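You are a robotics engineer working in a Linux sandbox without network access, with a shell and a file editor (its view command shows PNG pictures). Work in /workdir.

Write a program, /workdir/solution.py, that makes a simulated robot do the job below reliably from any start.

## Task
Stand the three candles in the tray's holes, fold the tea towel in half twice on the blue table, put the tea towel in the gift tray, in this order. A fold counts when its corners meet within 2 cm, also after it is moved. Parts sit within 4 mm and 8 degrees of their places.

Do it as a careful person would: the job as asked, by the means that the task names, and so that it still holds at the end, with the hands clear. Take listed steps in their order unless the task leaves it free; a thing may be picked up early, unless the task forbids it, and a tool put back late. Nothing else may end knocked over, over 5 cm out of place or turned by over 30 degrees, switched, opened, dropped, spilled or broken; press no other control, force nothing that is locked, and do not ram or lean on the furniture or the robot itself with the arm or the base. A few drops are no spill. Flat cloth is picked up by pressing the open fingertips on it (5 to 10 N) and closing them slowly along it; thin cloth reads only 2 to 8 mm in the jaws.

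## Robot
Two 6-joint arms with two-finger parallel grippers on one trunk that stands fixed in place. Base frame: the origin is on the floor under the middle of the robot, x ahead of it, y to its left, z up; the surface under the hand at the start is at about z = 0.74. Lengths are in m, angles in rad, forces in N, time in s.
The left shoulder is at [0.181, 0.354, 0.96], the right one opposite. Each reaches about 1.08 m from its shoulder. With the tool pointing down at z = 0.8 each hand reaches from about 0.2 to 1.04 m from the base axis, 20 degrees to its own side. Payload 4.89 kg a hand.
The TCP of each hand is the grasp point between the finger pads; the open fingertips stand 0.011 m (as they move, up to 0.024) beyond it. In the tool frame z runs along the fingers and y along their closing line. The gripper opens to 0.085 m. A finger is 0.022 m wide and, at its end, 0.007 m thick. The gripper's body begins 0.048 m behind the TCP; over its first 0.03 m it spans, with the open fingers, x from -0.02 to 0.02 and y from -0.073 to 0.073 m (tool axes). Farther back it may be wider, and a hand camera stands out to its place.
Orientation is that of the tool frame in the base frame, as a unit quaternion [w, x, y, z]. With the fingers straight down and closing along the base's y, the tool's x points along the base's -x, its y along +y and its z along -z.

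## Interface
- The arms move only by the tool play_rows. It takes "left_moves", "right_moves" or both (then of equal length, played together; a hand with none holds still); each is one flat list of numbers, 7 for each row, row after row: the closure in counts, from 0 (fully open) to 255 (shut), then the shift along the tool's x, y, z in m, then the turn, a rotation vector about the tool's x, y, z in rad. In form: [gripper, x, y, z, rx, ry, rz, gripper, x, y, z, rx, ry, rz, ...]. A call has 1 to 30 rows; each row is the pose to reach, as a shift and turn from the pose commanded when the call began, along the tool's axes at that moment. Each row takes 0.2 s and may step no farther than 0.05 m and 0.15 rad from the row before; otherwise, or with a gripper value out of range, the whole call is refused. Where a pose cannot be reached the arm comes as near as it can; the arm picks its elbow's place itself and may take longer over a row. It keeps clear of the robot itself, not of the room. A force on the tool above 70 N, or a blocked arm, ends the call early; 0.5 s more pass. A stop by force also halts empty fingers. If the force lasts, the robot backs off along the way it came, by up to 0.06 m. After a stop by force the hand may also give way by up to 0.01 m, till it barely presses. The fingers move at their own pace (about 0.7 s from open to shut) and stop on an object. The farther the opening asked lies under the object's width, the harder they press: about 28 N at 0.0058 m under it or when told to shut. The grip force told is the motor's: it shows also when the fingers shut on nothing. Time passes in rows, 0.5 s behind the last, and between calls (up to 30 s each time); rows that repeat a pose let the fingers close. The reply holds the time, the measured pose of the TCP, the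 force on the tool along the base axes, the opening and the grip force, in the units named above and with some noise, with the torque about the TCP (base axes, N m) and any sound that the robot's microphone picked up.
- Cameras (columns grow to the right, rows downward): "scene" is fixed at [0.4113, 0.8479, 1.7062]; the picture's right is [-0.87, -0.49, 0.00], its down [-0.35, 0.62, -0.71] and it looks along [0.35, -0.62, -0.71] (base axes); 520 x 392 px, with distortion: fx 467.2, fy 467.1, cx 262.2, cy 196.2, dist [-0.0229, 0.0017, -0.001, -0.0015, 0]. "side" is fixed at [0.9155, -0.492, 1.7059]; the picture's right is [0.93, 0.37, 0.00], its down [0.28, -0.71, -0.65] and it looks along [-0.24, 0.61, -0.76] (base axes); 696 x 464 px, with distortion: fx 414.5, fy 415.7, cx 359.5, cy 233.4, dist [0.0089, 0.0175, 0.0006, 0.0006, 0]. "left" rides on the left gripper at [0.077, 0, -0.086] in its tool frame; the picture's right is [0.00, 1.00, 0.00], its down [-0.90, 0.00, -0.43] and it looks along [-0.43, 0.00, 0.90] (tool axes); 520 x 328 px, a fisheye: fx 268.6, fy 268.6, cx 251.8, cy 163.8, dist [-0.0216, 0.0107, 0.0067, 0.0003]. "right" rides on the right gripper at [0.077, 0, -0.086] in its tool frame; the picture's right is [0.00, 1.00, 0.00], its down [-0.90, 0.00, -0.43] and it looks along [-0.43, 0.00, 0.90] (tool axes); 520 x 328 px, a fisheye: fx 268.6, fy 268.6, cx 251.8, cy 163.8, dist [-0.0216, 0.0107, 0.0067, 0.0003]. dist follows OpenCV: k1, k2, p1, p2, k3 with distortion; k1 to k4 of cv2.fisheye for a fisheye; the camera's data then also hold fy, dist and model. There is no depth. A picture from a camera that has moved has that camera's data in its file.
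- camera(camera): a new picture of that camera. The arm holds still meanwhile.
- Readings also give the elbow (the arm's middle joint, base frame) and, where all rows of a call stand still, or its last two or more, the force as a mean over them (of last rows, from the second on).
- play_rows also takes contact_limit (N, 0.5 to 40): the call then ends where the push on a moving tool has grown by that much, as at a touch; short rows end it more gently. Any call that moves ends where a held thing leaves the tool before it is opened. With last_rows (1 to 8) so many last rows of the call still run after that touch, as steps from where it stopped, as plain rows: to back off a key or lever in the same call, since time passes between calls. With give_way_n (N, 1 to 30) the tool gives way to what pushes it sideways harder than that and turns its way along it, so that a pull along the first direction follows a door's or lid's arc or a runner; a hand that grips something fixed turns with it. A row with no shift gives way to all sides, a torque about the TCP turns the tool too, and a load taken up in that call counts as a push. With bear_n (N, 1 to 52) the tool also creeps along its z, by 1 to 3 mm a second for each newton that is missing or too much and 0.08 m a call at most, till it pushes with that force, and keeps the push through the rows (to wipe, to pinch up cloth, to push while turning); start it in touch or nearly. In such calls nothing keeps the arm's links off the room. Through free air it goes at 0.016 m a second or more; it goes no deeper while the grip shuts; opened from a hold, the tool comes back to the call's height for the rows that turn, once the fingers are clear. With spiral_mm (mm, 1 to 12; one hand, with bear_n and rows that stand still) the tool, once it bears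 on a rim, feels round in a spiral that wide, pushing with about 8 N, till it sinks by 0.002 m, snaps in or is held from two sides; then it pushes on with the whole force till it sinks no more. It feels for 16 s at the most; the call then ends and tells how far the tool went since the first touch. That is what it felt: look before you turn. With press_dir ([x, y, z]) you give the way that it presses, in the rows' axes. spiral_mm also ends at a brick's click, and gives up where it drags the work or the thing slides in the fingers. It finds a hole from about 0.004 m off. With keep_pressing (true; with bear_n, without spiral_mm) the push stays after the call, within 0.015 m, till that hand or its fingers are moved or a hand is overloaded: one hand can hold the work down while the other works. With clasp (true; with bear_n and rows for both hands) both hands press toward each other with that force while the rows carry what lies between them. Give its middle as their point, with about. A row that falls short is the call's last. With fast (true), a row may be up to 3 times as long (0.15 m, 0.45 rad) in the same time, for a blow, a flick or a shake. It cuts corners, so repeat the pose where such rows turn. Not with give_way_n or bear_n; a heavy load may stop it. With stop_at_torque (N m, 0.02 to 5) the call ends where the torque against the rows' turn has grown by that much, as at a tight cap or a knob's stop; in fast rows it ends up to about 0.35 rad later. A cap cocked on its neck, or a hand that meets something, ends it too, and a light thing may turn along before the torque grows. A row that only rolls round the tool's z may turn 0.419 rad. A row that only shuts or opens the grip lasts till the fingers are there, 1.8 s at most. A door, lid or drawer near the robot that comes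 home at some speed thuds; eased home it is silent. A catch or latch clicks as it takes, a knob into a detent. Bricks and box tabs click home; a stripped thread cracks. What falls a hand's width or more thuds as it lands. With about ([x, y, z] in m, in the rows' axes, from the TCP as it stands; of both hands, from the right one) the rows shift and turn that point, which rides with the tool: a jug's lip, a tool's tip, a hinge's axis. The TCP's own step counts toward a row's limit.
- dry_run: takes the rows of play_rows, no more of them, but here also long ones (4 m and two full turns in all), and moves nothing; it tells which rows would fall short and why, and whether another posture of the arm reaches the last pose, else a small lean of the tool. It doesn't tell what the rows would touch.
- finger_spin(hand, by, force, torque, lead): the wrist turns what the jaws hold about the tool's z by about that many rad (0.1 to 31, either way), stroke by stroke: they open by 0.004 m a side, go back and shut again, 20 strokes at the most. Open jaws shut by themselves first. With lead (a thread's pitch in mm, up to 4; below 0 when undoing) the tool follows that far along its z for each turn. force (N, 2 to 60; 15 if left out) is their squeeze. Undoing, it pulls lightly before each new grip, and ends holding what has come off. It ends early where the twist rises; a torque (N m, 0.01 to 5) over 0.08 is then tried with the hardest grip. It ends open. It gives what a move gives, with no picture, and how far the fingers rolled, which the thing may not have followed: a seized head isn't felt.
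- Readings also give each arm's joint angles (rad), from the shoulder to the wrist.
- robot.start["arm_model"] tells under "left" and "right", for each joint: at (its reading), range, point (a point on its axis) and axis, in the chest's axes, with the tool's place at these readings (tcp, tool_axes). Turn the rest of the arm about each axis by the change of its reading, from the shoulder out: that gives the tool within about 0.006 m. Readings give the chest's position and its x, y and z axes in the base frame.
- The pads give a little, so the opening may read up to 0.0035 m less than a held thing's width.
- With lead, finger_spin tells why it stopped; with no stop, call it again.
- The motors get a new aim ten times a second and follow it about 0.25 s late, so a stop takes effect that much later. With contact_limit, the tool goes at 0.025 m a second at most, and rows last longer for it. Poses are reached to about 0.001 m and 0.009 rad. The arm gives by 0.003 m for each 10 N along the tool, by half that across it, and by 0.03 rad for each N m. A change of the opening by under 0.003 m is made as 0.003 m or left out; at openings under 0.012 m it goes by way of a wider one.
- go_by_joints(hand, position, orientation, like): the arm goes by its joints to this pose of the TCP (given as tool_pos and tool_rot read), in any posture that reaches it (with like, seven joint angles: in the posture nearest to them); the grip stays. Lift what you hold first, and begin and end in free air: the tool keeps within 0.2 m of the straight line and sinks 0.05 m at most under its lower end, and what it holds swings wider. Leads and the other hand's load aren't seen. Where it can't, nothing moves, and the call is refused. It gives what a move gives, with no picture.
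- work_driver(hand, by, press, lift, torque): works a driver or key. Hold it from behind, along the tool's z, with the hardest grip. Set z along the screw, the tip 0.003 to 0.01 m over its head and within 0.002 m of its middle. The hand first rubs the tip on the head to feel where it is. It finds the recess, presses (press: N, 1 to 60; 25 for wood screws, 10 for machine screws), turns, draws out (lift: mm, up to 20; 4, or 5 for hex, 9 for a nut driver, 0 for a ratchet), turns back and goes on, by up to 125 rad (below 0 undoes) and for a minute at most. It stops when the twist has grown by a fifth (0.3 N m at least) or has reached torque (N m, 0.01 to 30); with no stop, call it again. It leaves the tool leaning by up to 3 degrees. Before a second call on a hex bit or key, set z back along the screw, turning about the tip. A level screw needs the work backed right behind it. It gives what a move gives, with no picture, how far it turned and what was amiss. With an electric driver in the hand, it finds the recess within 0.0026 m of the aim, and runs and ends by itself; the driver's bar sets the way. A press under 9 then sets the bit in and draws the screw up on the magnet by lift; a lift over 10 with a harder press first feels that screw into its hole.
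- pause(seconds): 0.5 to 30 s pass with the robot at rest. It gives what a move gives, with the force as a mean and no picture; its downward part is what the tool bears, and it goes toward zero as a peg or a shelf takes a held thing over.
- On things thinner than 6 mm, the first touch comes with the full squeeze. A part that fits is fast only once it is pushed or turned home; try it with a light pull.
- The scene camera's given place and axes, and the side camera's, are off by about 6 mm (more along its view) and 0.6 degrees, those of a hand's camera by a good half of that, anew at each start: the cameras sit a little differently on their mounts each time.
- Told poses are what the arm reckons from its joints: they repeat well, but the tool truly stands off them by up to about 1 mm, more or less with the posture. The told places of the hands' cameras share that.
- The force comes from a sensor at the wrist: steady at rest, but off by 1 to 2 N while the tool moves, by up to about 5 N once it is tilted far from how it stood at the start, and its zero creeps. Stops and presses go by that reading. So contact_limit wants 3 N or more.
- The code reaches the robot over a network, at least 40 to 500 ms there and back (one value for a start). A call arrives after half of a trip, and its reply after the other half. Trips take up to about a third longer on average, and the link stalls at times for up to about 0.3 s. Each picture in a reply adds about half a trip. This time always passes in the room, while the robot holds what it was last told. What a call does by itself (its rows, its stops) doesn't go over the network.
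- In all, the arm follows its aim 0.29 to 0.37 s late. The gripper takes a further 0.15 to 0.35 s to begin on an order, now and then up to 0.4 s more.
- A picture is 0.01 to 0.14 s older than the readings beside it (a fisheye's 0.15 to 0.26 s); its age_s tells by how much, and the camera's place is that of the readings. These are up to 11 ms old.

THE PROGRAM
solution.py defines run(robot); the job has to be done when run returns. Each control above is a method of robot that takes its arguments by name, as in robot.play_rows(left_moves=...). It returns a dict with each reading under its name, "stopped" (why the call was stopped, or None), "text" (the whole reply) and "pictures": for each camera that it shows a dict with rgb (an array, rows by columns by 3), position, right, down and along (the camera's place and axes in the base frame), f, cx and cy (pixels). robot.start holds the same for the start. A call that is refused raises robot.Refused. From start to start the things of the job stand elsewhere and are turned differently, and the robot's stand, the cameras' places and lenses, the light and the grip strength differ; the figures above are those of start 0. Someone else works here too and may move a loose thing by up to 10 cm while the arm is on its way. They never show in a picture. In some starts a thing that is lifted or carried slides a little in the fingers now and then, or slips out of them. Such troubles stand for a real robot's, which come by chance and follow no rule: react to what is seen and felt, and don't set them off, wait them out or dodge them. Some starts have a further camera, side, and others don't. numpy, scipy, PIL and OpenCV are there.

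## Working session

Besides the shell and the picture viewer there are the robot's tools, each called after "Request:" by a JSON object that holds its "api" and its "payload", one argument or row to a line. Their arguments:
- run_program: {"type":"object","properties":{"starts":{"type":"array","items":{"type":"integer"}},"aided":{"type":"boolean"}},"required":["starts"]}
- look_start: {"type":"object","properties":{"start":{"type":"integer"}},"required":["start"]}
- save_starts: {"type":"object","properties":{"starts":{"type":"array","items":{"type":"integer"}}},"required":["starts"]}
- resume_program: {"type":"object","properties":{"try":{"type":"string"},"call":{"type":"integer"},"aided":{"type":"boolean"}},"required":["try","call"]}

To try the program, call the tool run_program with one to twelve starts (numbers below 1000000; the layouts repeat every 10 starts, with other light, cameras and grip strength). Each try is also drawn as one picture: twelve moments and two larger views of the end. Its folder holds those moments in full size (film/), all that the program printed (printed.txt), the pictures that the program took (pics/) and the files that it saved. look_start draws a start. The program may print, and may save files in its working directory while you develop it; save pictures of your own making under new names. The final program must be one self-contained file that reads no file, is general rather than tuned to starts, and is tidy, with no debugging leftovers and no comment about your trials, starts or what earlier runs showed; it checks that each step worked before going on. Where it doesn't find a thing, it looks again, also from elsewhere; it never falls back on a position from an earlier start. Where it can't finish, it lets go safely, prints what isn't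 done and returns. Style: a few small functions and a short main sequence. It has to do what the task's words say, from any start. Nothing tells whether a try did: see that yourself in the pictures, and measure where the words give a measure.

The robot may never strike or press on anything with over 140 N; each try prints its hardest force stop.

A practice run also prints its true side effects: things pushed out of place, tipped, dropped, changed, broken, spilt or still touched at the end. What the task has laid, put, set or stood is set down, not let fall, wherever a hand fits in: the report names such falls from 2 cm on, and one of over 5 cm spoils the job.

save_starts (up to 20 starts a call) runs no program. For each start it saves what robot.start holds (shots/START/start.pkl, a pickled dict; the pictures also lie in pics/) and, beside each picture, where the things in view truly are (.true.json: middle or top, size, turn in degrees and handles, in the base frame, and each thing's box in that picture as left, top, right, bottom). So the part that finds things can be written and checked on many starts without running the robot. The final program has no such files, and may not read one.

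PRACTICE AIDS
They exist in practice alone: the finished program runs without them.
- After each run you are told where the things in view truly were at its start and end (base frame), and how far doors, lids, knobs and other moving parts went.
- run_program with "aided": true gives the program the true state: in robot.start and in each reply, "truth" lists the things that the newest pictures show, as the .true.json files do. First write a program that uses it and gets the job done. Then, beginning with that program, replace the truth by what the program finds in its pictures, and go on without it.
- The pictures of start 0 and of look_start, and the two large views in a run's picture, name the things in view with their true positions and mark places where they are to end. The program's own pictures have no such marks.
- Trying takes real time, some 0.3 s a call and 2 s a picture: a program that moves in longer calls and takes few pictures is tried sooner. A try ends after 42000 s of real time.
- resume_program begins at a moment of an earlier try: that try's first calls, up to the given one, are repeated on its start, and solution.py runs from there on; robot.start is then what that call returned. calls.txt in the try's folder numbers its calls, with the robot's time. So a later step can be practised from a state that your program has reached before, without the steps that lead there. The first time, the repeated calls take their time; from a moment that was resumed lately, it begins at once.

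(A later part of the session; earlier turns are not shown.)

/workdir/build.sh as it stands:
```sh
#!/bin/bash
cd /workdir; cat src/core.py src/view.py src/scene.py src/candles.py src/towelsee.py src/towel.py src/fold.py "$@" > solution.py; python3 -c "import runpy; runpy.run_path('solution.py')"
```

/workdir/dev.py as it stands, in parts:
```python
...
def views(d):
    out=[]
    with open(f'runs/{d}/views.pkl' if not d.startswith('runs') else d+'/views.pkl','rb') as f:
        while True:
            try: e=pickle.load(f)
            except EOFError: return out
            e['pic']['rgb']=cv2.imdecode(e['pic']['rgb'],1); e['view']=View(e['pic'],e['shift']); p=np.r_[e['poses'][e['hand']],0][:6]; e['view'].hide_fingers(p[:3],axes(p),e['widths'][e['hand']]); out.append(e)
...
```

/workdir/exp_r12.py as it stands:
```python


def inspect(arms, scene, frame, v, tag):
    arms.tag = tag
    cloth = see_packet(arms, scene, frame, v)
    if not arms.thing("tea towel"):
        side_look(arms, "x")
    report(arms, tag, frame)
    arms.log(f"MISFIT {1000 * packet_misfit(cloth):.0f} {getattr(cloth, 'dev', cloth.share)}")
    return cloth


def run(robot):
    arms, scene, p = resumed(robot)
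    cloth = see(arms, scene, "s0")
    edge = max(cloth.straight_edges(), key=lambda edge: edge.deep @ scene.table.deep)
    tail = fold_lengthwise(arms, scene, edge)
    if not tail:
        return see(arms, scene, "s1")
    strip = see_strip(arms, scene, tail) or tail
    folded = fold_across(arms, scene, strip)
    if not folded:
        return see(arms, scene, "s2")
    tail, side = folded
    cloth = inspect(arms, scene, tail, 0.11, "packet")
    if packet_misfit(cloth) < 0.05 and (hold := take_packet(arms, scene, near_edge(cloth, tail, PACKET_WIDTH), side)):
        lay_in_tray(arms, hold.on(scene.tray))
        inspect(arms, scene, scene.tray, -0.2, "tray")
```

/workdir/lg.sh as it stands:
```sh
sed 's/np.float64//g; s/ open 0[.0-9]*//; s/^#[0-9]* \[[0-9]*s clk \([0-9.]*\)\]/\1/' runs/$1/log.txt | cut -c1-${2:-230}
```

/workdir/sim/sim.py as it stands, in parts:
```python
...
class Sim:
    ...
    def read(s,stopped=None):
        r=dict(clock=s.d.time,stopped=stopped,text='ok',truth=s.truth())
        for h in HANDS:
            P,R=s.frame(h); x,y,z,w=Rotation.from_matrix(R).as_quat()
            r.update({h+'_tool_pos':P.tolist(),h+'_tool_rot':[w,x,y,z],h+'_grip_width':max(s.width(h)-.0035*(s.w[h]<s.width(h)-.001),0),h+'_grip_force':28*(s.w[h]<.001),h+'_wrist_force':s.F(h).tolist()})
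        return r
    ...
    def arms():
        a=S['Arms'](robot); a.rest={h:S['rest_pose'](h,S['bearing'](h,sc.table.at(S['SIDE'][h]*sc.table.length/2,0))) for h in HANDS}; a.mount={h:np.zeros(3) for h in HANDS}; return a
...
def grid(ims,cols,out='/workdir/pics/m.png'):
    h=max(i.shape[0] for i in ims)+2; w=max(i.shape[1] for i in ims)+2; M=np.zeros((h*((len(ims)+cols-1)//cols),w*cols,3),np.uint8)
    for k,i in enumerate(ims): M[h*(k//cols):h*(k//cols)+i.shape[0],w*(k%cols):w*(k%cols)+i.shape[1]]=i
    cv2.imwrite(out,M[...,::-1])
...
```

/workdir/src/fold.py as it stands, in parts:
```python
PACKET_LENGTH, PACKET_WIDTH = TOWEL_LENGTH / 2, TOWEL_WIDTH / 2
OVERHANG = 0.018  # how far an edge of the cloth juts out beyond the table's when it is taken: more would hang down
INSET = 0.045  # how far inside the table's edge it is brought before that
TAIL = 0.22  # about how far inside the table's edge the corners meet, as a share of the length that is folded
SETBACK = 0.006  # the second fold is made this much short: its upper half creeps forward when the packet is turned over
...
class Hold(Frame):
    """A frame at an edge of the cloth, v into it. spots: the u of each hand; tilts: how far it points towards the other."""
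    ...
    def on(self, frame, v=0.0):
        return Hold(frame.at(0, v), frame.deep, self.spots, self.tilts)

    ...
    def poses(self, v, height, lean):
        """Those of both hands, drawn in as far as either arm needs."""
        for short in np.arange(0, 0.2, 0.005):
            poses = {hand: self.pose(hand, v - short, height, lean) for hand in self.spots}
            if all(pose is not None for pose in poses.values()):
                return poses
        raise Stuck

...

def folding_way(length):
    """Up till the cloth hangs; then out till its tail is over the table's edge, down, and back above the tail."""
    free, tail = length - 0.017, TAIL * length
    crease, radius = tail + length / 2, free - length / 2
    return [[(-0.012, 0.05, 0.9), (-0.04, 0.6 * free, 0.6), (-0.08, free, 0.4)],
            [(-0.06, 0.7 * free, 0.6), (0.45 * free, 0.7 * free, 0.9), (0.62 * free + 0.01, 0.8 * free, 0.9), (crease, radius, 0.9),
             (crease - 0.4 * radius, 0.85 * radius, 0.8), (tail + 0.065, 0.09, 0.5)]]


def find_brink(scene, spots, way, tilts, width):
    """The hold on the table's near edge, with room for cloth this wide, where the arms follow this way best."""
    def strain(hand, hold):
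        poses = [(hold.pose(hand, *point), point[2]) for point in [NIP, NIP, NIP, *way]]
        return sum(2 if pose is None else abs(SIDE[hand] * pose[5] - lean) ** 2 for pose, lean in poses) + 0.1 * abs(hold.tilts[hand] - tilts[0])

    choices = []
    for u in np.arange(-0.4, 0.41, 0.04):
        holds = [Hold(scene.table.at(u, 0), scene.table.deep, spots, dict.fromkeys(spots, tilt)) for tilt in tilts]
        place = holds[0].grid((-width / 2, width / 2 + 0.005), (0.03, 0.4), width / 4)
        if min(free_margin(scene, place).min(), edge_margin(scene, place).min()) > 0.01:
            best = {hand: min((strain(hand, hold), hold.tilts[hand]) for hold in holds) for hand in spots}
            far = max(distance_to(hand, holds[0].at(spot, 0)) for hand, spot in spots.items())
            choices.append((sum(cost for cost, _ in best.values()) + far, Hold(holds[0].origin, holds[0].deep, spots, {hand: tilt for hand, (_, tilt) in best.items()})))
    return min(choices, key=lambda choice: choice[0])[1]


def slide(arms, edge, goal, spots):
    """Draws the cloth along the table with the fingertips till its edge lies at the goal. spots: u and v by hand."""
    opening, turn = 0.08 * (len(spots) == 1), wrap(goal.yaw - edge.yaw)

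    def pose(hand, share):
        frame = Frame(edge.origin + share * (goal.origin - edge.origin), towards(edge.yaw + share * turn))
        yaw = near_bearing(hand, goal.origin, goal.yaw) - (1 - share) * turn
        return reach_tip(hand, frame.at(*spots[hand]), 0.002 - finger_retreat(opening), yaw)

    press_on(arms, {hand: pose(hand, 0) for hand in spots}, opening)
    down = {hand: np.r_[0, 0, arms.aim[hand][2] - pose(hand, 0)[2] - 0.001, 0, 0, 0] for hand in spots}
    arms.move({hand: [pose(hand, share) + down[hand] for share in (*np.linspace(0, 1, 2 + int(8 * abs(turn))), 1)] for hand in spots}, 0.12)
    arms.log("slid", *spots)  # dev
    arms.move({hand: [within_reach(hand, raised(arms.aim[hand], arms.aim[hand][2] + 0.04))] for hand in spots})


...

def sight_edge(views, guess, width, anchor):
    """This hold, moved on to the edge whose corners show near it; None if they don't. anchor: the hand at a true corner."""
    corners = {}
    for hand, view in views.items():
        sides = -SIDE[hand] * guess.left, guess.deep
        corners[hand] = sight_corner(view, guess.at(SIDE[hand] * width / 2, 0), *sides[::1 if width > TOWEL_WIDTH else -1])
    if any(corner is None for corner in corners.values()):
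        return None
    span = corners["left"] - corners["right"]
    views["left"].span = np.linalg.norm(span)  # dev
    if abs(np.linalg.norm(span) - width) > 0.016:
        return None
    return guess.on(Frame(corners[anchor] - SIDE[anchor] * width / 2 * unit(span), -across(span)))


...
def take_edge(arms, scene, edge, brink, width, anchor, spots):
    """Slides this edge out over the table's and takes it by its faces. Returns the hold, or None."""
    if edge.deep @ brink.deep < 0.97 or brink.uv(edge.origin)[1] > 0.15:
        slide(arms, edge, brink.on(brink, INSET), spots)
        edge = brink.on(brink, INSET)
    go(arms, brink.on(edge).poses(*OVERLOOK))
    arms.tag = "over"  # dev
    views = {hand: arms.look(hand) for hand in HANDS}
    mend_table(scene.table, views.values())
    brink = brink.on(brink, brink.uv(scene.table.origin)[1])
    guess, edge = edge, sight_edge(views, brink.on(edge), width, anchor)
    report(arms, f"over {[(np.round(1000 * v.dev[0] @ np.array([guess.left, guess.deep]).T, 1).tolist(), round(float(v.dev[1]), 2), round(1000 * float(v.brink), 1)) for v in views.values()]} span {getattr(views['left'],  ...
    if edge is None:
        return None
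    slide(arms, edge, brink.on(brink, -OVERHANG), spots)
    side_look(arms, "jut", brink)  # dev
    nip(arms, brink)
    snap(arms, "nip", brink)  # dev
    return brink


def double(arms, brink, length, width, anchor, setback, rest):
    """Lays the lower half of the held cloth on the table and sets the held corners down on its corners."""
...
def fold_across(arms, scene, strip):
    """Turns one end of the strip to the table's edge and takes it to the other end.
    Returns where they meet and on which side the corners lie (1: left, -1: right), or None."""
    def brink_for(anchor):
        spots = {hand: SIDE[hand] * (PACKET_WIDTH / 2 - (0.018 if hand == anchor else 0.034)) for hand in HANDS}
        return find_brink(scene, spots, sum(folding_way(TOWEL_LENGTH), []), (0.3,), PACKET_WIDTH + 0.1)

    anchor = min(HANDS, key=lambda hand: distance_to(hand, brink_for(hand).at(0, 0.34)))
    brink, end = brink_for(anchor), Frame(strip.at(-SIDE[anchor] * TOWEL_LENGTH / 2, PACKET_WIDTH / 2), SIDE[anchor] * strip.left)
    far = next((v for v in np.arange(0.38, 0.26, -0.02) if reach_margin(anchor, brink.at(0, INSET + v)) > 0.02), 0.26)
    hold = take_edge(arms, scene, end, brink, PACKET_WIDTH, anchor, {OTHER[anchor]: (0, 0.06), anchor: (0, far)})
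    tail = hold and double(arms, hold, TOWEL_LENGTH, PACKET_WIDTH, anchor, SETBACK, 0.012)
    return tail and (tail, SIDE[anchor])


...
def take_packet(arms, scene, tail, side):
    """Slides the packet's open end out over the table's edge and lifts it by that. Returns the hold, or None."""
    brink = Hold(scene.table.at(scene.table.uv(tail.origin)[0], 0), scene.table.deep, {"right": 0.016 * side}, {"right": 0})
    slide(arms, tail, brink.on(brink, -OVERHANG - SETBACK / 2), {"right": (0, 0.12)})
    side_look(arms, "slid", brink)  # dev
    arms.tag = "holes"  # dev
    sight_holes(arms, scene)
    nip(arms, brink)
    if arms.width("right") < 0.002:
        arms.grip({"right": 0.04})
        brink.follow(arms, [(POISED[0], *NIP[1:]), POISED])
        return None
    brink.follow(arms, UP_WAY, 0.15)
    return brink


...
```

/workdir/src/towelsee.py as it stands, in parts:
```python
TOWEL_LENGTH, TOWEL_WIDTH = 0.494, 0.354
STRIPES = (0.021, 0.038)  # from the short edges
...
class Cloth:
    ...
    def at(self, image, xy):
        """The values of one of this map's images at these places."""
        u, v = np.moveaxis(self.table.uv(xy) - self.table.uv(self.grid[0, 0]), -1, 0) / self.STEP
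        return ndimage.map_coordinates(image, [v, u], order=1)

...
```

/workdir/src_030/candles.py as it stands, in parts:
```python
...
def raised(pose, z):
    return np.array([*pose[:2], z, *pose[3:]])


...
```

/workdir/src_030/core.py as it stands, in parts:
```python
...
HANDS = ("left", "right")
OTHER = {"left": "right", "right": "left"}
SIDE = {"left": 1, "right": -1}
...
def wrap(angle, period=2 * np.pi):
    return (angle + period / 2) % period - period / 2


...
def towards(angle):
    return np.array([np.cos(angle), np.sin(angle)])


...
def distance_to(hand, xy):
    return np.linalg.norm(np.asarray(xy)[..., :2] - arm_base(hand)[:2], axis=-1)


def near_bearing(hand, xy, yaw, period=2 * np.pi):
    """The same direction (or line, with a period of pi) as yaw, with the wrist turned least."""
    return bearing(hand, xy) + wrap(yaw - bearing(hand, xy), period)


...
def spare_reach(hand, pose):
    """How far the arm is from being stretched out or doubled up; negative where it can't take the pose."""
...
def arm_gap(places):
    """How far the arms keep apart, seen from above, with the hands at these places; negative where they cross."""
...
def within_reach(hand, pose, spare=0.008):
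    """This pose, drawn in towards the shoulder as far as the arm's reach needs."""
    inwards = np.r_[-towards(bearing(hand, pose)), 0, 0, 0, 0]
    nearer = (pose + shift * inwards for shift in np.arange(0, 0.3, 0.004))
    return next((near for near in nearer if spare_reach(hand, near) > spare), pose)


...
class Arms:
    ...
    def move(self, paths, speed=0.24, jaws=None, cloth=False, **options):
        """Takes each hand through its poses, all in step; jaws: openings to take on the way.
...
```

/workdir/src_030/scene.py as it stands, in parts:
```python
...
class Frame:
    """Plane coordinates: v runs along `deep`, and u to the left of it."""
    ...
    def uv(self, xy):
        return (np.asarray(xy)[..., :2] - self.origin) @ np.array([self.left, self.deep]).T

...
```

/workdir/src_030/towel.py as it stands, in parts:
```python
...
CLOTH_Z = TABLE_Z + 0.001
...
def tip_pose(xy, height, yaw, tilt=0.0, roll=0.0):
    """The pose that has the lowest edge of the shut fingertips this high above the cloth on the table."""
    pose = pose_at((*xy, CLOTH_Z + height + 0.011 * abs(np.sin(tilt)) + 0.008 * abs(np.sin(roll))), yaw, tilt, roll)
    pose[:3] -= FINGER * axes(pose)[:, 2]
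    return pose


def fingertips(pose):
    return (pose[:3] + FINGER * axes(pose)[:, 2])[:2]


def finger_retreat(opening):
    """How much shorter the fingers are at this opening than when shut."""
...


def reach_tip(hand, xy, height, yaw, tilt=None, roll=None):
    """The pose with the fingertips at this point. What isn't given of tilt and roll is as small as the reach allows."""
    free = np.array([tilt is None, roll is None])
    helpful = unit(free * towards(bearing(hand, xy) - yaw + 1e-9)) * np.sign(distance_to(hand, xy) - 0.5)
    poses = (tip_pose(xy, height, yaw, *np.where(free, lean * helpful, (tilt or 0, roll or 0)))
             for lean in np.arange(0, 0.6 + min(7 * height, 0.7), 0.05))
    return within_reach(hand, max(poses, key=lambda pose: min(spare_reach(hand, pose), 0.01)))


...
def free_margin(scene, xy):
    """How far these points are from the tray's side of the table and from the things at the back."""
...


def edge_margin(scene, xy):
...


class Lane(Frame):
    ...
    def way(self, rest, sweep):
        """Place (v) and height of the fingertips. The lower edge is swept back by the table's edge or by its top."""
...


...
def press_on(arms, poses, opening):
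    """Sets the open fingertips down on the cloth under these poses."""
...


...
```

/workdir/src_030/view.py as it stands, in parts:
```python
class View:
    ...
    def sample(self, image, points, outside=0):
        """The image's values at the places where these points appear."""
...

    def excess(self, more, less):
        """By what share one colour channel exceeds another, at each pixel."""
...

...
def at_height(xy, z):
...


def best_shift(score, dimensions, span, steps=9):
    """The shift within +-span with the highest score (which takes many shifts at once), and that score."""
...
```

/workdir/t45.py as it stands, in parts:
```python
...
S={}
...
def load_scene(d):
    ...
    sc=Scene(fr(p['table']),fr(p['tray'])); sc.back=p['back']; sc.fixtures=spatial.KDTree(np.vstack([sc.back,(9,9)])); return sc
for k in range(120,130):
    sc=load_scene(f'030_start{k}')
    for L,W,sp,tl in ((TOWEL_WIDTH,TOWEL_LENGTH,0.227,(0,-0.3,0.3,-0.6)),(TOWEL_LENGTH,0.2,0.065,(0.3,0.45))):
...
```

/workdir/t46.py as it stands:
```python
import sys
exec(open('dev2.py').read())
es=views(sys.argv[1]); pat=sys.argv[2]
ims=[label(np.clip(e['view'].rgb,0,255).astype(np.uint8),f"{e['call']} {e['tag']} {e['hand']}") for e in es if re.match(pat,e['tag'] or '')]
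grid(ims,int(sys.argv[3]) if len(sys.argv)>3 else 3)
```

View /workdir/pics/m.png

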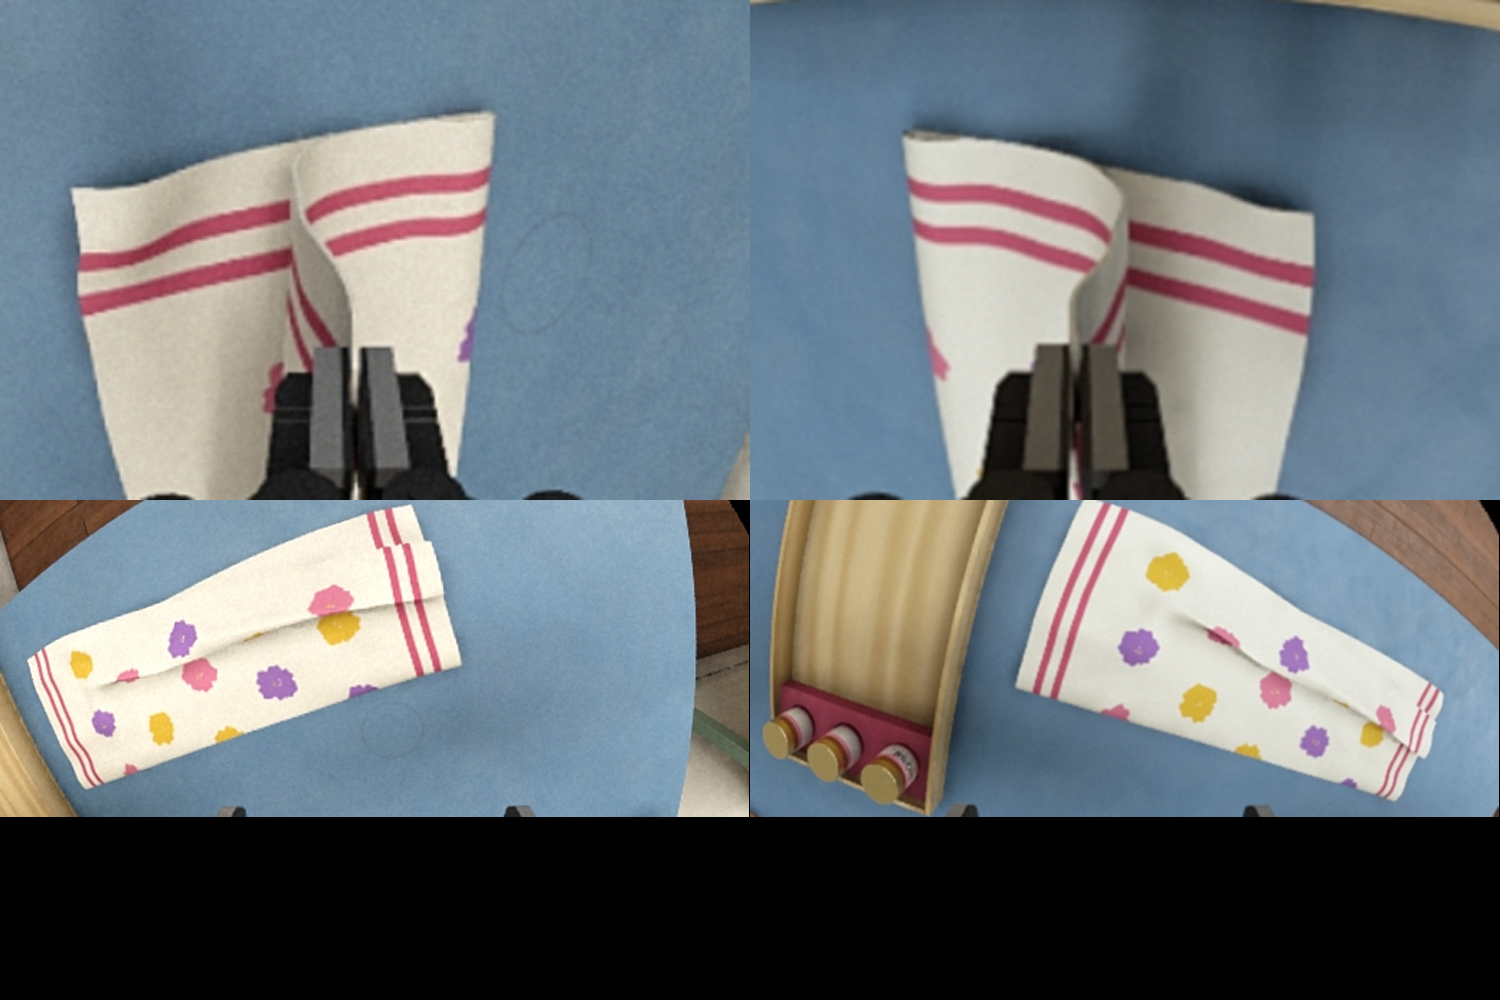

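View /workdir/runs/033_start127/film/07_210s.png

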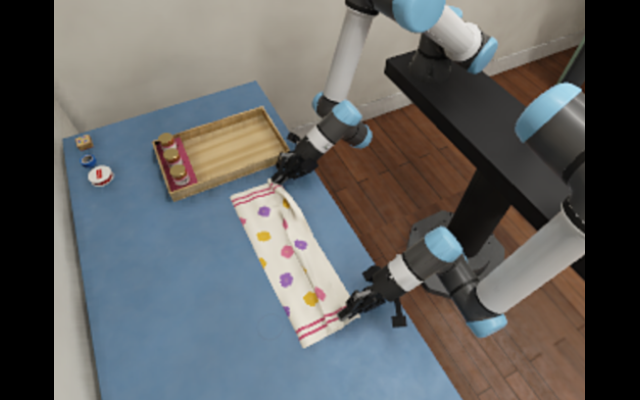

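```bash
cd /workdir; cat > t47.py <<'EOF'
exec(open('t45.py').read().split('for k in range')[0])
def maxv(hand,b,h,leans):
    best=(-1,0)
    for lean in leans:
        for v in np.arange(0.6,0.1,-0.005):
            p=tip_pose(b.at(b.spots[hand],v),h,b.yaw-SIDE[hand]*np.pi/2,b.tilts[hand],SIDE[hand]*lean)
            if spare_reach(hand,p)>0.006: best=max(best,(round(v,3),lean)); break
    return best
for k in range(120,130):
    sc=load_scene(f'030_start{k}')
    for sp,h,tl,W in ((0.227,0.185,0,0.494),(0.062,0.262,0.3,0.2),(0.062,0.262,0.6,0.2)):
        res=[]
        for u in np.arange(-0.1,0.41,0.02):
            b=Hold(sc.table.at(u,0),sc.table.deep,{'left':sp,'right':-sp},{'left':tl,'right':tl})
            if free_margin(sc,b.grid((-W/2,W/2+.005),(0.03,0.4),W/4)).min()>0.01 and edge_margin(sc,b.grid((-W/2,W/2+.005),(0.03,0.4),W/4)).min()>0.01:
                res.append((min(maxv(h_,b,h,(0.9,))[0] for h_ in HANDS),round(u,2),b))
        r=max(res,key=lambda r:r[0]); b=r[2]
        print(k,sp,tl,r[:2],[maxv(h_,b,h,(0.9,1.1,1.3)) for h_ in HANDS],end=' | ')
    print()
EOF
python3 t47.py | sed 's/np.float64//g'
```

```text
120 0.227 0 ((0.42), (0.08)) [((0.525), 1.3), ((0.435), 1.1)] | 120 0.062 0.3 ((0.425), (-0.06)) [((0.485), 1.3), ((0.445), 1.3)] | 120 0.062 0.6 ((0.425), (-0.06)) [((0.47), 1.3), ((0.435), 1.3)] | 
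121 0.227 0 ((0.26), (0.08)) [((0.275), 1.3), ((0.6), 1.3)] | 121 0.062 0.3 ((0.245), (0.08)) [((0.265), 1.3), ((0.6), 1.3)] | 121 0.062 0.6 ((0.225), (0.04)) [((0.235), 1.3), ((0.6), 1.3)] | 
122 0.227 0 ((0.525), (0.08)) [((0.565), 1.3), ((0.54), 1.3)] | 122 0.062 0.3 ((0.495), (0.02)) [((0.515), 1.3), ((0.52), 1.3)] | 122 0.062 0.6 ((0.49), (0.02)) [((0.505), 1.3), ((0.505), 1.3)] | 
123 0.227 0 ((0.495), (0.08)) [((0.58), 1.3), ((0.51), 1.1)] | 123 0.062 0.3 ((0.495), (-0.06)) [((0.53), 1.3), ((0.515), 1.3)] | 123 0.062 0.6 ((0.495), (-0.06)) [((0.515), 1.3), ((0.505), 1.3)] | 
124 0.227 0 ((0.435), (0.08)) [((0.475), 1.3), ((0.45), 1.3)] | 124 0.062 0.3 ((0.405), (0.04)) [((0.43), 1.3), ((0.425), 1.3)] | 124 0.062 0.6 ((0.4), (0.02)) [((0.41), 1.3), ((0.415), 1.3)] | 
125 0.227 0 ((0.535), (0.08)) [((0.575), 1.3), ((0.55), 1.3)] | 125 0.062 0.3 ((0.505), (0.02)) [((0.525), 1.3), ((0.53), 1.3)] | 125 0.062 0.6 ((0.5), (0.02)) [((0.515), 1.3), ((0.515), 1.3)] | 
126 0.227 0 ((0.545), (0.12)) [((0.56), 1.3), ((0.56), 1.3)] | 126 0.062 0.3 ((0.5), (0.12)) [((0.52), 1.3), ((0.525), 1.3)] | 126 0.062 0.6 ((0.495), (0.12)) [((0.51), 1.3), ((0.51), 1.3)] | 
127 0.227 0 ((0.49), (0.08)) [((0.505), 1.3), ((0.505), 1.3)] | 127 0.062 0.3 ((0.445), (0.08)) [((0.47), 1.3), ((0.465), 1.3)] | 127 0.062 0.6 ((0.44), (0.06)) [((0.45), 1.3), ((0.46), 1.3)] | 
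128 0.227 0 ((0.445), (0.08)) [((0.53), 1.3), ((0.455), 1.3)] | 128 0.062 0.3 ((0.445), (-0.06)) [((0.48), 1.3), ((0.465), 1.3)] | 128 0.062 0.6 ((0.44), (-0.06)) [((0.465), 1.3), ((0.455), 1.3)] | 
129 0.227 0 ((0.5), (0.08)) [((0.58), 1.3), ((0.51), 1.3)] | 129 0.062 0.3 ((0.5), (-0.06)) [((0.525), 1.3), ((0.52), 1.3)] | 129 0.062 0.6 ((0.495), (-0.06)) [((0.515), 1.3), ((0.51), 1.3)] | 
```

```bash
cd /workdir; python3 - <<'EOF'
s=open('src/fold.py').read()
s=s.replace("INSET = 0.045 ","INSET = 0.03 ")
a=s.index('def folding_way'); b=s.index('def find_brink')
s=s[:a]+'''def folding_way(length):
    """Up till the cloth hangs; then out over the table's edge till more than half of it lies, and back above its tail."""
    free, tail = length - 0.017, TAIL * length
    far = 0.835 * free + 0.013
    return [[(-0.012, 0.05, 0.9), (-0.04, 0.6 * free, 0.6), (-0.08, free, 0.4)],
            [(-0.06, 0.7 * free, 0.6), (0.45 * free, 0.62 * free, 0.9), (far, 0.55 * free, 0.9), (far, 0.37 * free, 0.9),
             (tail + 0.38 * length, 0.33 * free, 0.8), (tail + 0.075, 0.08, 0.5)]]


'''+s[b:]
a=s.index('def slide'); b=s.index('def sight_edge')
s=s[:a]+'''def slide(arms, way, opening=0.0):
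    """Presses the fingertips on the cloth at the way's first poses and draws it along the table through the others."""
    press_on(arms, way[0], opening)
    down = {hand: np.r_[0, 0, arms.aim[hand][2] - pose[2] - 0.001, 0, 0, 0] for hand, pose in way[0].items()}
    arms.move({hand: [poses[hand] + down[hand] for poses in (*way, way[-1])] for hand in down}, 0.12)
    arms.log("slid", *down)  # dev
    arms.move({hand: [within_reach(hand, raised(arms.aim[hand], arms.aim[hand][2] + 0.04))] for hand in down})


def bring(arms, edge, goal, spots):
    """Slides and turns the cloth till this edge lies at the goal. spots: where each hand presses, u and v from the edge."""
    opening, turn = 0.08 * (len(spots) == 1), wrap(goal.yaw - edge.yaw)

    def pose(hand, share):
        frame = Frame(edge.origin + share * (goal.origin - edge.origin), towards(edge.yaw + share * turn))
        yaw = near_bearing(hand, goal.origin, goal.yaw) - (1 - share) * turn
        return reach_tip(hand, frame.at(*spots[hand]), 0.002 - finger_retreat(opening), yaw, most=0.6 if opening else 1.0)

    slide(arms, [{hand: pose(hand, share) for hand in spots} for share in np.linspace(0, 1, 2 + int(8 * abs(turn)))], opening)


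def sight_corner(view, place, long, short):
    """Where a corner of the towel lies near this place, from its two stripes and its long edge; None if they don't show."""
    def mean(image, shifts, along, inside):
        a, b = np.meshgrid(along, inside)
        marks = place + np.outer(a, long) + np.outer(b, short)
        return view.sample(image, at_height(marks + shifts[:, None], CLOTH_Z + 0.002)).mean(axis=1)

    def likeness(shifts):
        stripes, gaps = (mean(red, shifts, np.add.outer(STRIPES, (-off, off)), np.arange(0.002, 0.03, 0.004)) for off in (0.0015, 0.006))
        outside, inside = (mean(blue, shifts, np.arange(0.01, 0.06, 0.01), sign * np.array([0.001, 0.003, 0.007])) for sign in (-1, 1))
        return np.clip((stripes - gaps) / 0.3, 0.01, None) ** 0.5 * (outside - inside)

    red, blue = view.excess("r", "g"), view.blue()
    shift, clarity = best_shift(likeness, 2, 0.06, 41)
    view.dev = shift, clarity  # dev
    return place + shift if clarity > 0.45 else None


'''+s[b:]
s=s.replace("slide(arms, edge, brink.on(brink, INSET), spots)","bring(arms, edge, brink.on(brink, INSET), spots)")
s=s.replace("    slide(arms, edge, brink.on(brink, -OVERHANG), spots)\n","    slide(arms, [edge.poses(0.055, 0.002, 0), brink.poses(0.055 - OVERHANG, 0.002, 0)])\n")
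s=s.replace("slide(arms, tail, brink.on(brink, -OVERHANG - SETBACK / 2)","bring(arms, tail, brink.on(brink, -OVERHANG - SETBACK / 2)")
a=s.index("    far = next((v for v"); b=s.index("    tail = hold and double(arms, hold, TOWEL_LENGTH")
s=s[:a]+'''    far = next((v for v in np.arange(0.44, 0.26, -0.02) if distance_to(anchor, brink.at(-0.04 * SIDE[anchor], INSET + v)) < 1.08), 0.26)
    spots = {OTHER[anchor]: (0.04 * SIDE[anchor], 0.055), anchor: (-0.04 * SIDE[anchor], far)}
    hold = take_edge(arms, scene, end, brink, PACKET_WIDTH, anchor, spots)
'''+s[b:]
open('src/fold.py','w').write(s)
s=open('src/towel.py').read()
s=s.replace("def reach_tip(hand, xy, height, yaw, tilt=None, roll=None):","def reach_tip(hand, xy, height, yaw, tilt=None, roll=None, most=0.6):").replace("np.arange(0, 0.6 + min(7 * height, 0.7), 0.05)","np.arange(0, most + min(7 * height, 0.7), 0.05)")
open('src/towel.py','w').write(s)
EOF
cat > t48.py <<'EOF'
exec(open('t45.py').read().split('for k in range')[0])
class A:
    def log(*a): pass
def fake_slide(arms,way,opening=0):
    for p in (way[0],way[len(way)//2],way[-1]):
        print('   ',{h:(np.round(sc.table.uv(fingertips(q)),2).tolist(),np.round(q[3:],2).tolist(),round(spare_reach(h,q),3)) for h,q in p.items()},round(float(arm_gap(p)),2))
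    raise Stuck
S['slide']=fake_slide
for k in range(120,130):
    sc=load_scene(f'030_start{k}'); print(k)
    try: fold_across(A(),sc,Frame(sc.table.at(0.1,0.08),sc.table.deep))
    except Stuck: pass
exec(open('dev.py').read())
for run in ('032_start127','033_start127'):
  for e in views(run):
    t=[x for x in e['truth'] or [] if x['name']=='tea towel']
    if e['tag']=='tail' or (e['tag']=='over' and e['call']<10):
        c=np.array(t[0]['own_corners']); s=SIDE[e['hand']]; k={('tail',1):0,('tail',-1):1,('over',1):3,('over',-1):2}[e['tag'],s]
        r=S['sight_corner'](e['view'],c[k,:2]+[0.02,0.005],np.array([0,-s]),np.array([1.,0]))
        print(run,e['tag'],e['hand'],None if r is None else np.round(1000*(r-c[k,:2])),e['view'].dev[1])
EOF
python3 t48.py | sed 's/np.float64//g'
```

```text
120
    {'right': ([-0.09, 0.13], [1.57, 0.0, 0.0], (0.091)), 'left': ([0.27, 0.21], [1.57, 0.0, 0.0], (0.143))} 0.35
    {'right': ([-0.0, 0.11], [0.72, 0.0, 0.0], (0.054)), 'left': ([0.18, 0.43], [0.72, 0.3, -0.34], (0.016))} 0.18
    {'right': ([0.04, 0.09], [-0.0, 0.0, 0.0], (0.045)), 'left': ([-0.04, 0.45], [-0.0, 0.9, -0.3], (0.011))} -0.01
121
    {'left': ([0.29, 0.13], [-2.36, -0.01, 0.2], (0.021)), 'right': ([-0.09, 0.21], [-2.36, 0.0, 0.0], (0.253))} 0.39
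    {'left': ([0.2, 0.11], [-1.51, 0.08, 0.06], (0.014)), 'right': ([0.01, 0.45], [-1.51, 0.0, 0.0], (0.165))} 0.28
    {'left': ([0.16, 0.08], [-0.79, 0.05, -0.01], (0.021)), 'right': ([0.24, 0.47], [-0.79, 0.0, 0.0], (0.019))} 0.13
122
    {'left': ([0.29, 0.13], [-1.57, 0.0, 0.0], (0.258)), 'right': ([-0.05, 0.21], [-1.57, 0.0, 0.0], (0.116))} 0.35
    {'left': ([0.12, 0.11], [-0.72, 0.0, 0.0], (0.215)), 'right': ([-0.05, 0.42], [-0.72, 0.19, 0.35], (0.017))} 0.23
    {'left': ([-0.0, 0.09], [-0.0, 0.0, 0.0], (0.174)), 'right': ([0.08, 0.43], [-0.0, 0.72, 0.36], (0.013))} 0.04
123
    {'right': ([-0.09, 0.13], [1.57, 0.0, 0.0], (0.163)), 'left': ([0.29, 0.21], [1.57, 0.0, 0.0], (0.197))} 0.37
    {'right': ([-0.0, 0.11], [0.72, 0.0, 0.0], (0.127)), 'left': ([0.19, 0.45], [0.72, 0.19, -0.23], (0.02))} 0.2
    {'right': ([0.04, 0.09], [0.0, 0.0, 0.0], (0.119)), 'left': ([-0.04, 0.47], [0.0, 0.7, -0.27], (0.015))} 0.02
124
    {'right': ([-0.09, 0.13], [1.58, 0.0, 0.0], (0.125)), 'left': ([0.17, 0.21], [1.58, 0.0, 0.0], (0.055))} 0.28
    {'right': ([0.02, 0.11], [0.73, 0.0, 0.0], (0.095)), 'left': ([0.14, 0.36], [0.73, 0.25, -0.43], (0.016))} 0.16
    {'right': ([0.08, 0.08], [0.01, 0.0, 0.0], (0.084)), 'left': ([-0.0, 0.35], [0.01, 0.72, -0.34], (0.014))} 0.01
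125
    {'left': ([0.29, 0.13], [-1.57, 0.0, 0.0], (0.267)), 'right': ([-0.07, 0.21], [-1.57, 0.0, 0.0], (0.135))} 0.37
    {'left': ([0.12, 0.11], [-0.72, 0.0, 0.0], (0.222)), 'right': ([-0.07, 0.43], [-0.72, 0.2, 0.35], (0.018))} 0.24
    {'left': ([-0.0, 0.09], [-0.0, 0.0, 0.0], (0.18)), 'right': ([0.08, 0.45], [-0.0, 0.81, 0.4], (0.012))} 0.04
126
    {'left': ([0.29, 0.13], [-1.57, 0.0, 0.0], (0.232)), 'right': ([-0.07, 0.21], [-1.57, 0.0, 0.0], (0.165))} 0.37
    {'left': ([0.16, 0.11], [-0.72, 0.0, 0.0], (0.189)), 'right': ([-0.02, 0.43], [-0.72, 0.19, 0.29], (0.02))} 0.23
    {'left': ([0.08, 0.09], [0.0, 0.0, 0.0], (0.164)), 'right': ([0.16, 0.45], [0.0, 0.77, 0.36], (0.013))} 0.04
127
    {'right': ([-0.09, 0.13], [1.57, 0.0, 0.0], (0.18)), 'left': ([0.21, 0.21], [1.57, 0.0, 0.0], (0.093))} 0.31
    {'right': ([0.04, 0.11], [0.72, 0.0, 0.0], (0.143)), 'left': ([0.18, 0.39], [0.72, 0.23, -0.39], (0.018))} 0.19
    {'right': ([0.12, 0.09], [-0.0, 0.0, 0.0], (0.121)), 'left': ([0.04, 0.39], [-0.0, 0.72, -0.34], (0.013))} 0.02
128
    {'right': ([-0.09, 0.13], [1.57, 0.0, 0.0], (0.116)), 'left': ([0.25, 0.21], [1.57, 0.0, 0.0], (0.144))} 0.34
    {'right': ([-0.0, 0.11], [0.72, 0.0, 0.0], (0.083)), 'left': ([0.17, 0.42], [0.72, 0.25, -0.31], (0.018))} 0.18
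    {'right': ([0.04, 0.09], [0.0, 0.0, 0.0], (0.075)), 'left': ([-0.04, 0.43], [0.0, 0.75, -0.28], (0.012))} 0.0
129
    {'right': ([-0.09, 0.13], [1.57, 0.0, 0.0], (0.166)), 'left': ([0.29, 0.21], [1.57, 0.0, 0.0], (0.197))} 0.37
    {'right': ([-0.0, 0.11], [0.72, 0.0, 0.0], (0.13)), 'left': ([0.19, 0.45], [0.72, 0.19, -0.23], (0.019))} 0.2
    {'right': ([0.04, 0.09], [-0.0, 0.0, 0.0], (0.122)), 'left': ([-0.04, 0.47], [-0.0, 0.7, -0.27], (0.013))} 0.02
032_start127 over left [1. 3.] 0.94012535
032_start127 over right [-4. -0.] 0.8227127
032_start127 tail left None 0.01611665
032_start127 tail right None 0.06352215
033_start127 over left [1. 2.] 0.9263497
033_start127 over right [-5. -0.] 0.8242216
033_start127 tail left [-2.  1.] 0.68682545
033_start127 tail right [-5. -4.] 0.8934585
```

```bash
cd /workdir; python3 - <<'EOF'
s=open('src/towel.py').read()
s=s.replace("def reach_tip(hand, xy, height, yaw, tilt=None, roll=None, most=0.6):","def reach_tip(hand, xy, height, yaw, tilt=None, roll=None, least=0.0):").replace("np.arange(0, most + min(7 * height, 0.7), 0.05)","least + np.arange(0, 0.6 + min(7 * height, 0.7), 0.05)")
open('src/towel.py','w').write(s)
s=open('src/fold.py').read()
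s=s.replace("most=0.6 if opening else 1.0)","least=0 if opening else 0.45)")
s=s.replace("-0.04 * SIDE[anchor], INSET","-0.03 * SIDE[anchor], INSET").replace("(0.04 * SIDE[anchor], 0.055), anchor: (-0.04 * SIDE[anchor], far)","(0.03 * SIDE[anchor], 0.055), anchor: (-0.03 * SIDE[anchor], far)")
open('src/fold.py','w').write(s)
EOF
python3 t48.py | sed 's/np.float64//g' | sed -n 29,32p; ./build.sh scenes.py devhead.py exp_r12.py
```

```text
127
    {'right': ([-0.09, 0.14], [1.57, 0.15, -0.42], (0.281)), 'left': ([0.21, 0.2], [1.57, -0.16, -0.42], (0.211))} 0.32
    {'right': ([0.03, 0.12], [0.72, 0.44, -0.1], (0.25)), 'left': ([0.19, 0.38], [0.72, 0.23, -0.39], (0.027))} 0.21
    {'right': ([0.11, 0.09], [-0.0, 0.37, 0.25], (0.235)), 'left': ([0.05, 0.39], [-0.0, 0.68, -0.32], (0.013))} 0.04
```

Request:
{"api": "resume_program", "payload": {
  "try": "030_start127",
  "call": 76,
  "aided": true
}}

```text
start 127: the program ran to its end; ended at 305 s after 76 calls; force stops 0; side effects: none; picture: runs/034_start127/film.png
truly, at the start (base frame, m): amber candle middle [0.839, 0.218, 0.775], turned 136.0 degrees; amber candle middle [0.713, 0.262, 0.775], turned 138.0 degrees; amber candle middle [0.827, 0.316, 0.775], turned -84.0 degrees; tea towel middle [0.836, 0.011, 0.764], its own corners [[0.957, 0.085, 0.741], [0.861, -0.041, 0.741], [0.731, -0.012, 0.741], [0.823, 0.062, 0.79]], 23% lying open; blue table top [0.98, -0.08, 0.74], turned -90.0 degrees; gift tray top [0.825, -0.415, 0.745], turned -90.0 degrees; gift tray middle [0.865, -0.415, 0.76], turned -90.0 degrees
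truly, at the end (base frame, m): amber candle middle [1.012, -0.414, 0.78], turned 98.0 degrees; amber candle middle [1.011, -0.488, 0.78], turned 92.0 degrees; amber candle middle [1.01, -0.341, 0.78], turned -137.0 degrees; tea towel middle [0.745, -0.322, 0.76], its own corners [[0.746, -0.151, 0.749], [0.864, -0.315, 0.748], [0.876, -0.367, 0.746], [0.761, -0.163, 0.742]], 28% lying open; blue table top [0.98, -0.08, 0.74], turned -90.0 degrees; gift tray top [0.826, -0.414, 0.745], turned -90.0 degrees; gift tray middle [0.866, -0.414, 0.76], turned -90.0 degrees
```

```bash
cd /workdir; cat runs/034_start127/log.txt; python3 t46.py 034_start127 'tail|strip|over|nip|hang|packet|tray' 4
```

```text
#0 [0s clk 162.5] resumed 030_start127:76
#3 [11s clk 165.4] == s0: [[994, 253, 747], [954, -194, 741], [764, -238, 743], [733, 253, 741]] open 0.8 top 0.763 pairs [195, 261, 449, 492, 499, 542]
#6 [22s clk 169.6] == over [([0.1, -1.7], 0.93, -0.0), ([-0.5, -4.3], 0.93, -3.0)] span 0.495: [[231, 261, 6], [-213, 195, 0], [-246, 2, 2], [246, 1, 0]] open 0.8 top 0.763 pairs [195, 261, 449, 492, 499, 542]
#10 [77s clk 178.8] slid l:[ 0.669  0.23   0.765 -1.574 -0.     0.003] w=0.0000 F=[ 0.3 -0.1  3.2] r:[ 0.67  -0.225  0.766  1.571  0.003 -0.006] w=0.0000 F=[1.6 0.4 4.4]
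#12 [85s clk 179.8] == jut: [[222, 275, 0], [-220, 278, 0], [-242, -14, 2], [244, -16, -4]] open 0.92 top 0.765 pairs [292, 293, 442, 486, 547, 549]
#14 [97s clk 184.1] under l:[ 0.645  0.23   0.786 -1.57  -0.001  0.896] w=0.0852 F=[-0.2 -2.1  1.4] r:[ 0.646 -0.224  0.786  1.574 -0.003 -0.903] w=0.0852 F=[ 3.1  2.3 -2.1]
#15 [123s clk 187.6] nipped l:[ 0.616  0.23   0.765 -1.566  0.004  0.897] w=0.0015 F=[ 0.  -1.   1.5] r:[ 0.616 -0.225  0.765  1.571  0.    -0.905] w=0.0015 F=[ 3.7  2.1 -1. ]
#16 [125s clk 187.6] == nip: [[222, 275, 0], [-220, 278, 0], [-242, -6, 15], [244, -10, 19]] open 0.91 top 0.765 pairs [285, 286, 442, 486, 543, 546]
#19 [172s clk 191.2] == hang: [[254, -91, 7], [-228, -90, -4], [-241, -83, 348], [244, -86, 355]] open 0.12 top 1.096 pairs [348, 352, 482, 485, 593, 601]
#22 [226s clk 197.4] == tail [([0.3, 23.9], 0.74), ([5.2, 30.6], 0.86)] span 0.489: [[248, 103, 0], [-236, 110, 2], [-242, 149, 92], [243, 146, 99]] open 0.51 top 0.84 pairs [98, 108, 484, 485, 490, 501]
#23 [257s clk 200.5] placed l:[ 0.736  0.235  0.772 -1.554  0.005  0.895] w=0.0015 F=[-0.4 -1.9  1.3] r:[ 0.742 -0.219  0.772  1.59  -0.005 -0.903] w=0.0015 F=[ 3.3  2.3 -1.1]
#28 [298s clk 207.8] == strip: [[246, 1, 0], [-243, 5, 0], [-244, 0, 4], [246, 1, 4]] open 0.52 top 0.754 pairs [4, 6, 489, 489, 490, 490]
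#28 [298s clk 207.8] STRIP depths [178, 177, 178, 178, 177, 176] length 0.496 corners [0.99, 0.99, 0.98, 0.95]
#32 [396s clk 222.6] slid r:[ 0.709  0.026  0.768 -0.005  0.375  0.256] w=0.0000 F=[ 2.  -0.5  3.7] l:[ 1.007 -0.022  0.766  0.003  0.681 -0.316] w=0.0000 F=[1.  0.1 4.2]
#36 [416s clk 227.1] == over [([1.7, 2.9], 0.97, -15.0), ([3.9, 1.3], 0.95, -15.0)] span 0.175: [[103, 486, 0], [80, 0, 0], [86, -2, 3], [100, 484, 4]] open 0.51 top 0.754 pairs [5, 7, 484, 486, 486, 488]
#40 [465s clk 236.1] slid l:[ 0.669  0.08   0.768 -1.575  0.295  0.001] w=0.0000 F=[1.6 0.1 5.2] r:[ 0.67  -0.059  0.768  1.571  0.302 -0.001] w=0.0000 F=[ 0.9 -0.2  2.7]
#42 [474s clk 237.0] == jut: [[99, 476, 0], [80, -17, -4], [86, -20, 2], [97, 473, 3]] open 0.51 top 0.752 pairs [5, 9, 490, 493, 493, 496]
#44 [484s clk 241.1] under l:[ 0.645  0.077  0.789 -1.575  0.299  0.898] w=0.0852 F=[ 0.1 -1.3  2. ] r:[ 0.645 -0.056  0.788  1.571  0.305 -0.893] w=0.0852 F=[ 3.   2.  -1.5]
#45 [523s clk 244.6] nipped l:[ 0.616  0.08   0.767 -1.575  0.299  0.898] w=0.0024 F=[ 0.3 -1.4  3.2] r:[ 0.616 -0.059  0.767  1.574  0.3   -0.902] w=0.0024 F=[ 2.4  2.6 -0.6]
#46 [526s clk 244.6] == nip: [[99, 476, 0], [76, -8, 19], [81, -9, 21], [97, 473, 3]] open 0.5 top 0.767 pairs [5, 5, 482, 483, 485, 486]
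#49 [580s clk 248.1] == hang: [[82, -86, 2], [76, -85, 495], [81, -85, 496], [87, -83, 5]] open 0.04 top 1.238 pairs [5, 7, 490, 491, 493, 494]
#52 [664s clk 255.4] == tail [([4.9, 42.1], 0.53), ([-1.3, 36.3], 1.05)] span 0.183: [[77, 137, 8], [77, 177, 98], [82, 177, 100], [90, 148, 1]] open 0.26 top 0.843 pairs [5, 18, 98, 100, 102, 103]
#53 [697s clk 257.5] placed l:[ 0.79   0.084  0.777 -1.606  0.297  0.9  ] w=0.0024 F=[ 0.4 -2.4  3.1] r:[ 0.786 -0.054  0.776  1.535  0.303 -0.9  ] w=0.0024 F=[ 2.5  1.9 -0.8]
#57 [747s clk 265.6] == packet: [[72, -14, 5], [80, -10, 5], [83, -11, 6], [85, -3, 0]] open 0.26 top 0.763 pairs [3, 9, 10, 10, 12, 18]
#57 [747s clk 265.6] MISFIT 25 box 259 x 188 fill 0.963
#60 [799s clk 272.5] slid r:[ 0.731  0.004  0.757 -0.002  0.002  0.   ] w=0.0801 F=[ 1.4 -0.6  1.3]
#62 [809s clk 273.5] == slid: [[114, 46, 4], [120, 52, 4], [122, 52, 6], [121, 62, 0]] open 0.26 top 0.761 pairs [3, 8, 10, 11, 12, 18]
#64 [818s clk 277.0] holes [(array([ 1.0088, -0.49  ]), np.float32(0.16441387)), (array([ 1.0098, -0.4162]), np.float32(0.19503625)), (array([ 1.0093, -0.3423]), np.float32(0.1658546))]
#66 [831s clk 282.5] under r:[ 0.644  0.02   0.786  1.571  0.006 -0.898] w=0.0849 F=[ 3.8  2.2 -1.5]
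#67 [868s clk 286.1] nipped r:[ 0.615  0.021  0.766  1.571  0.006 -0.905] w=0.0024 F=[4.6 2.2 1. ]
#70 [985s clk 298.1] laid r:[ 0.915 -0.4    0.783  1.572 -0.001  0.1  ] w=0.0024 F=[-0.6 -0.3  0.8]
#71 [987s clk 298.1] == held: [[265, -261, 8], [101, -141, 6], [48, -133, 6], [253, -246, 1]] open 0.28 top 0.819 pairs [20, 54, 185, 203, 234, 252]
#75 [1030s clk 304.6] == tray: [[265, -261, 8], [101, -143, 7], [49, -131, 5], [253, -246, 1]] open 0.28 top 0.816 pairs [20, 53, 184, 202, 234, 252]
#75 [1030s clk 304.6] MISFIT inf 0.13154463734303165
```

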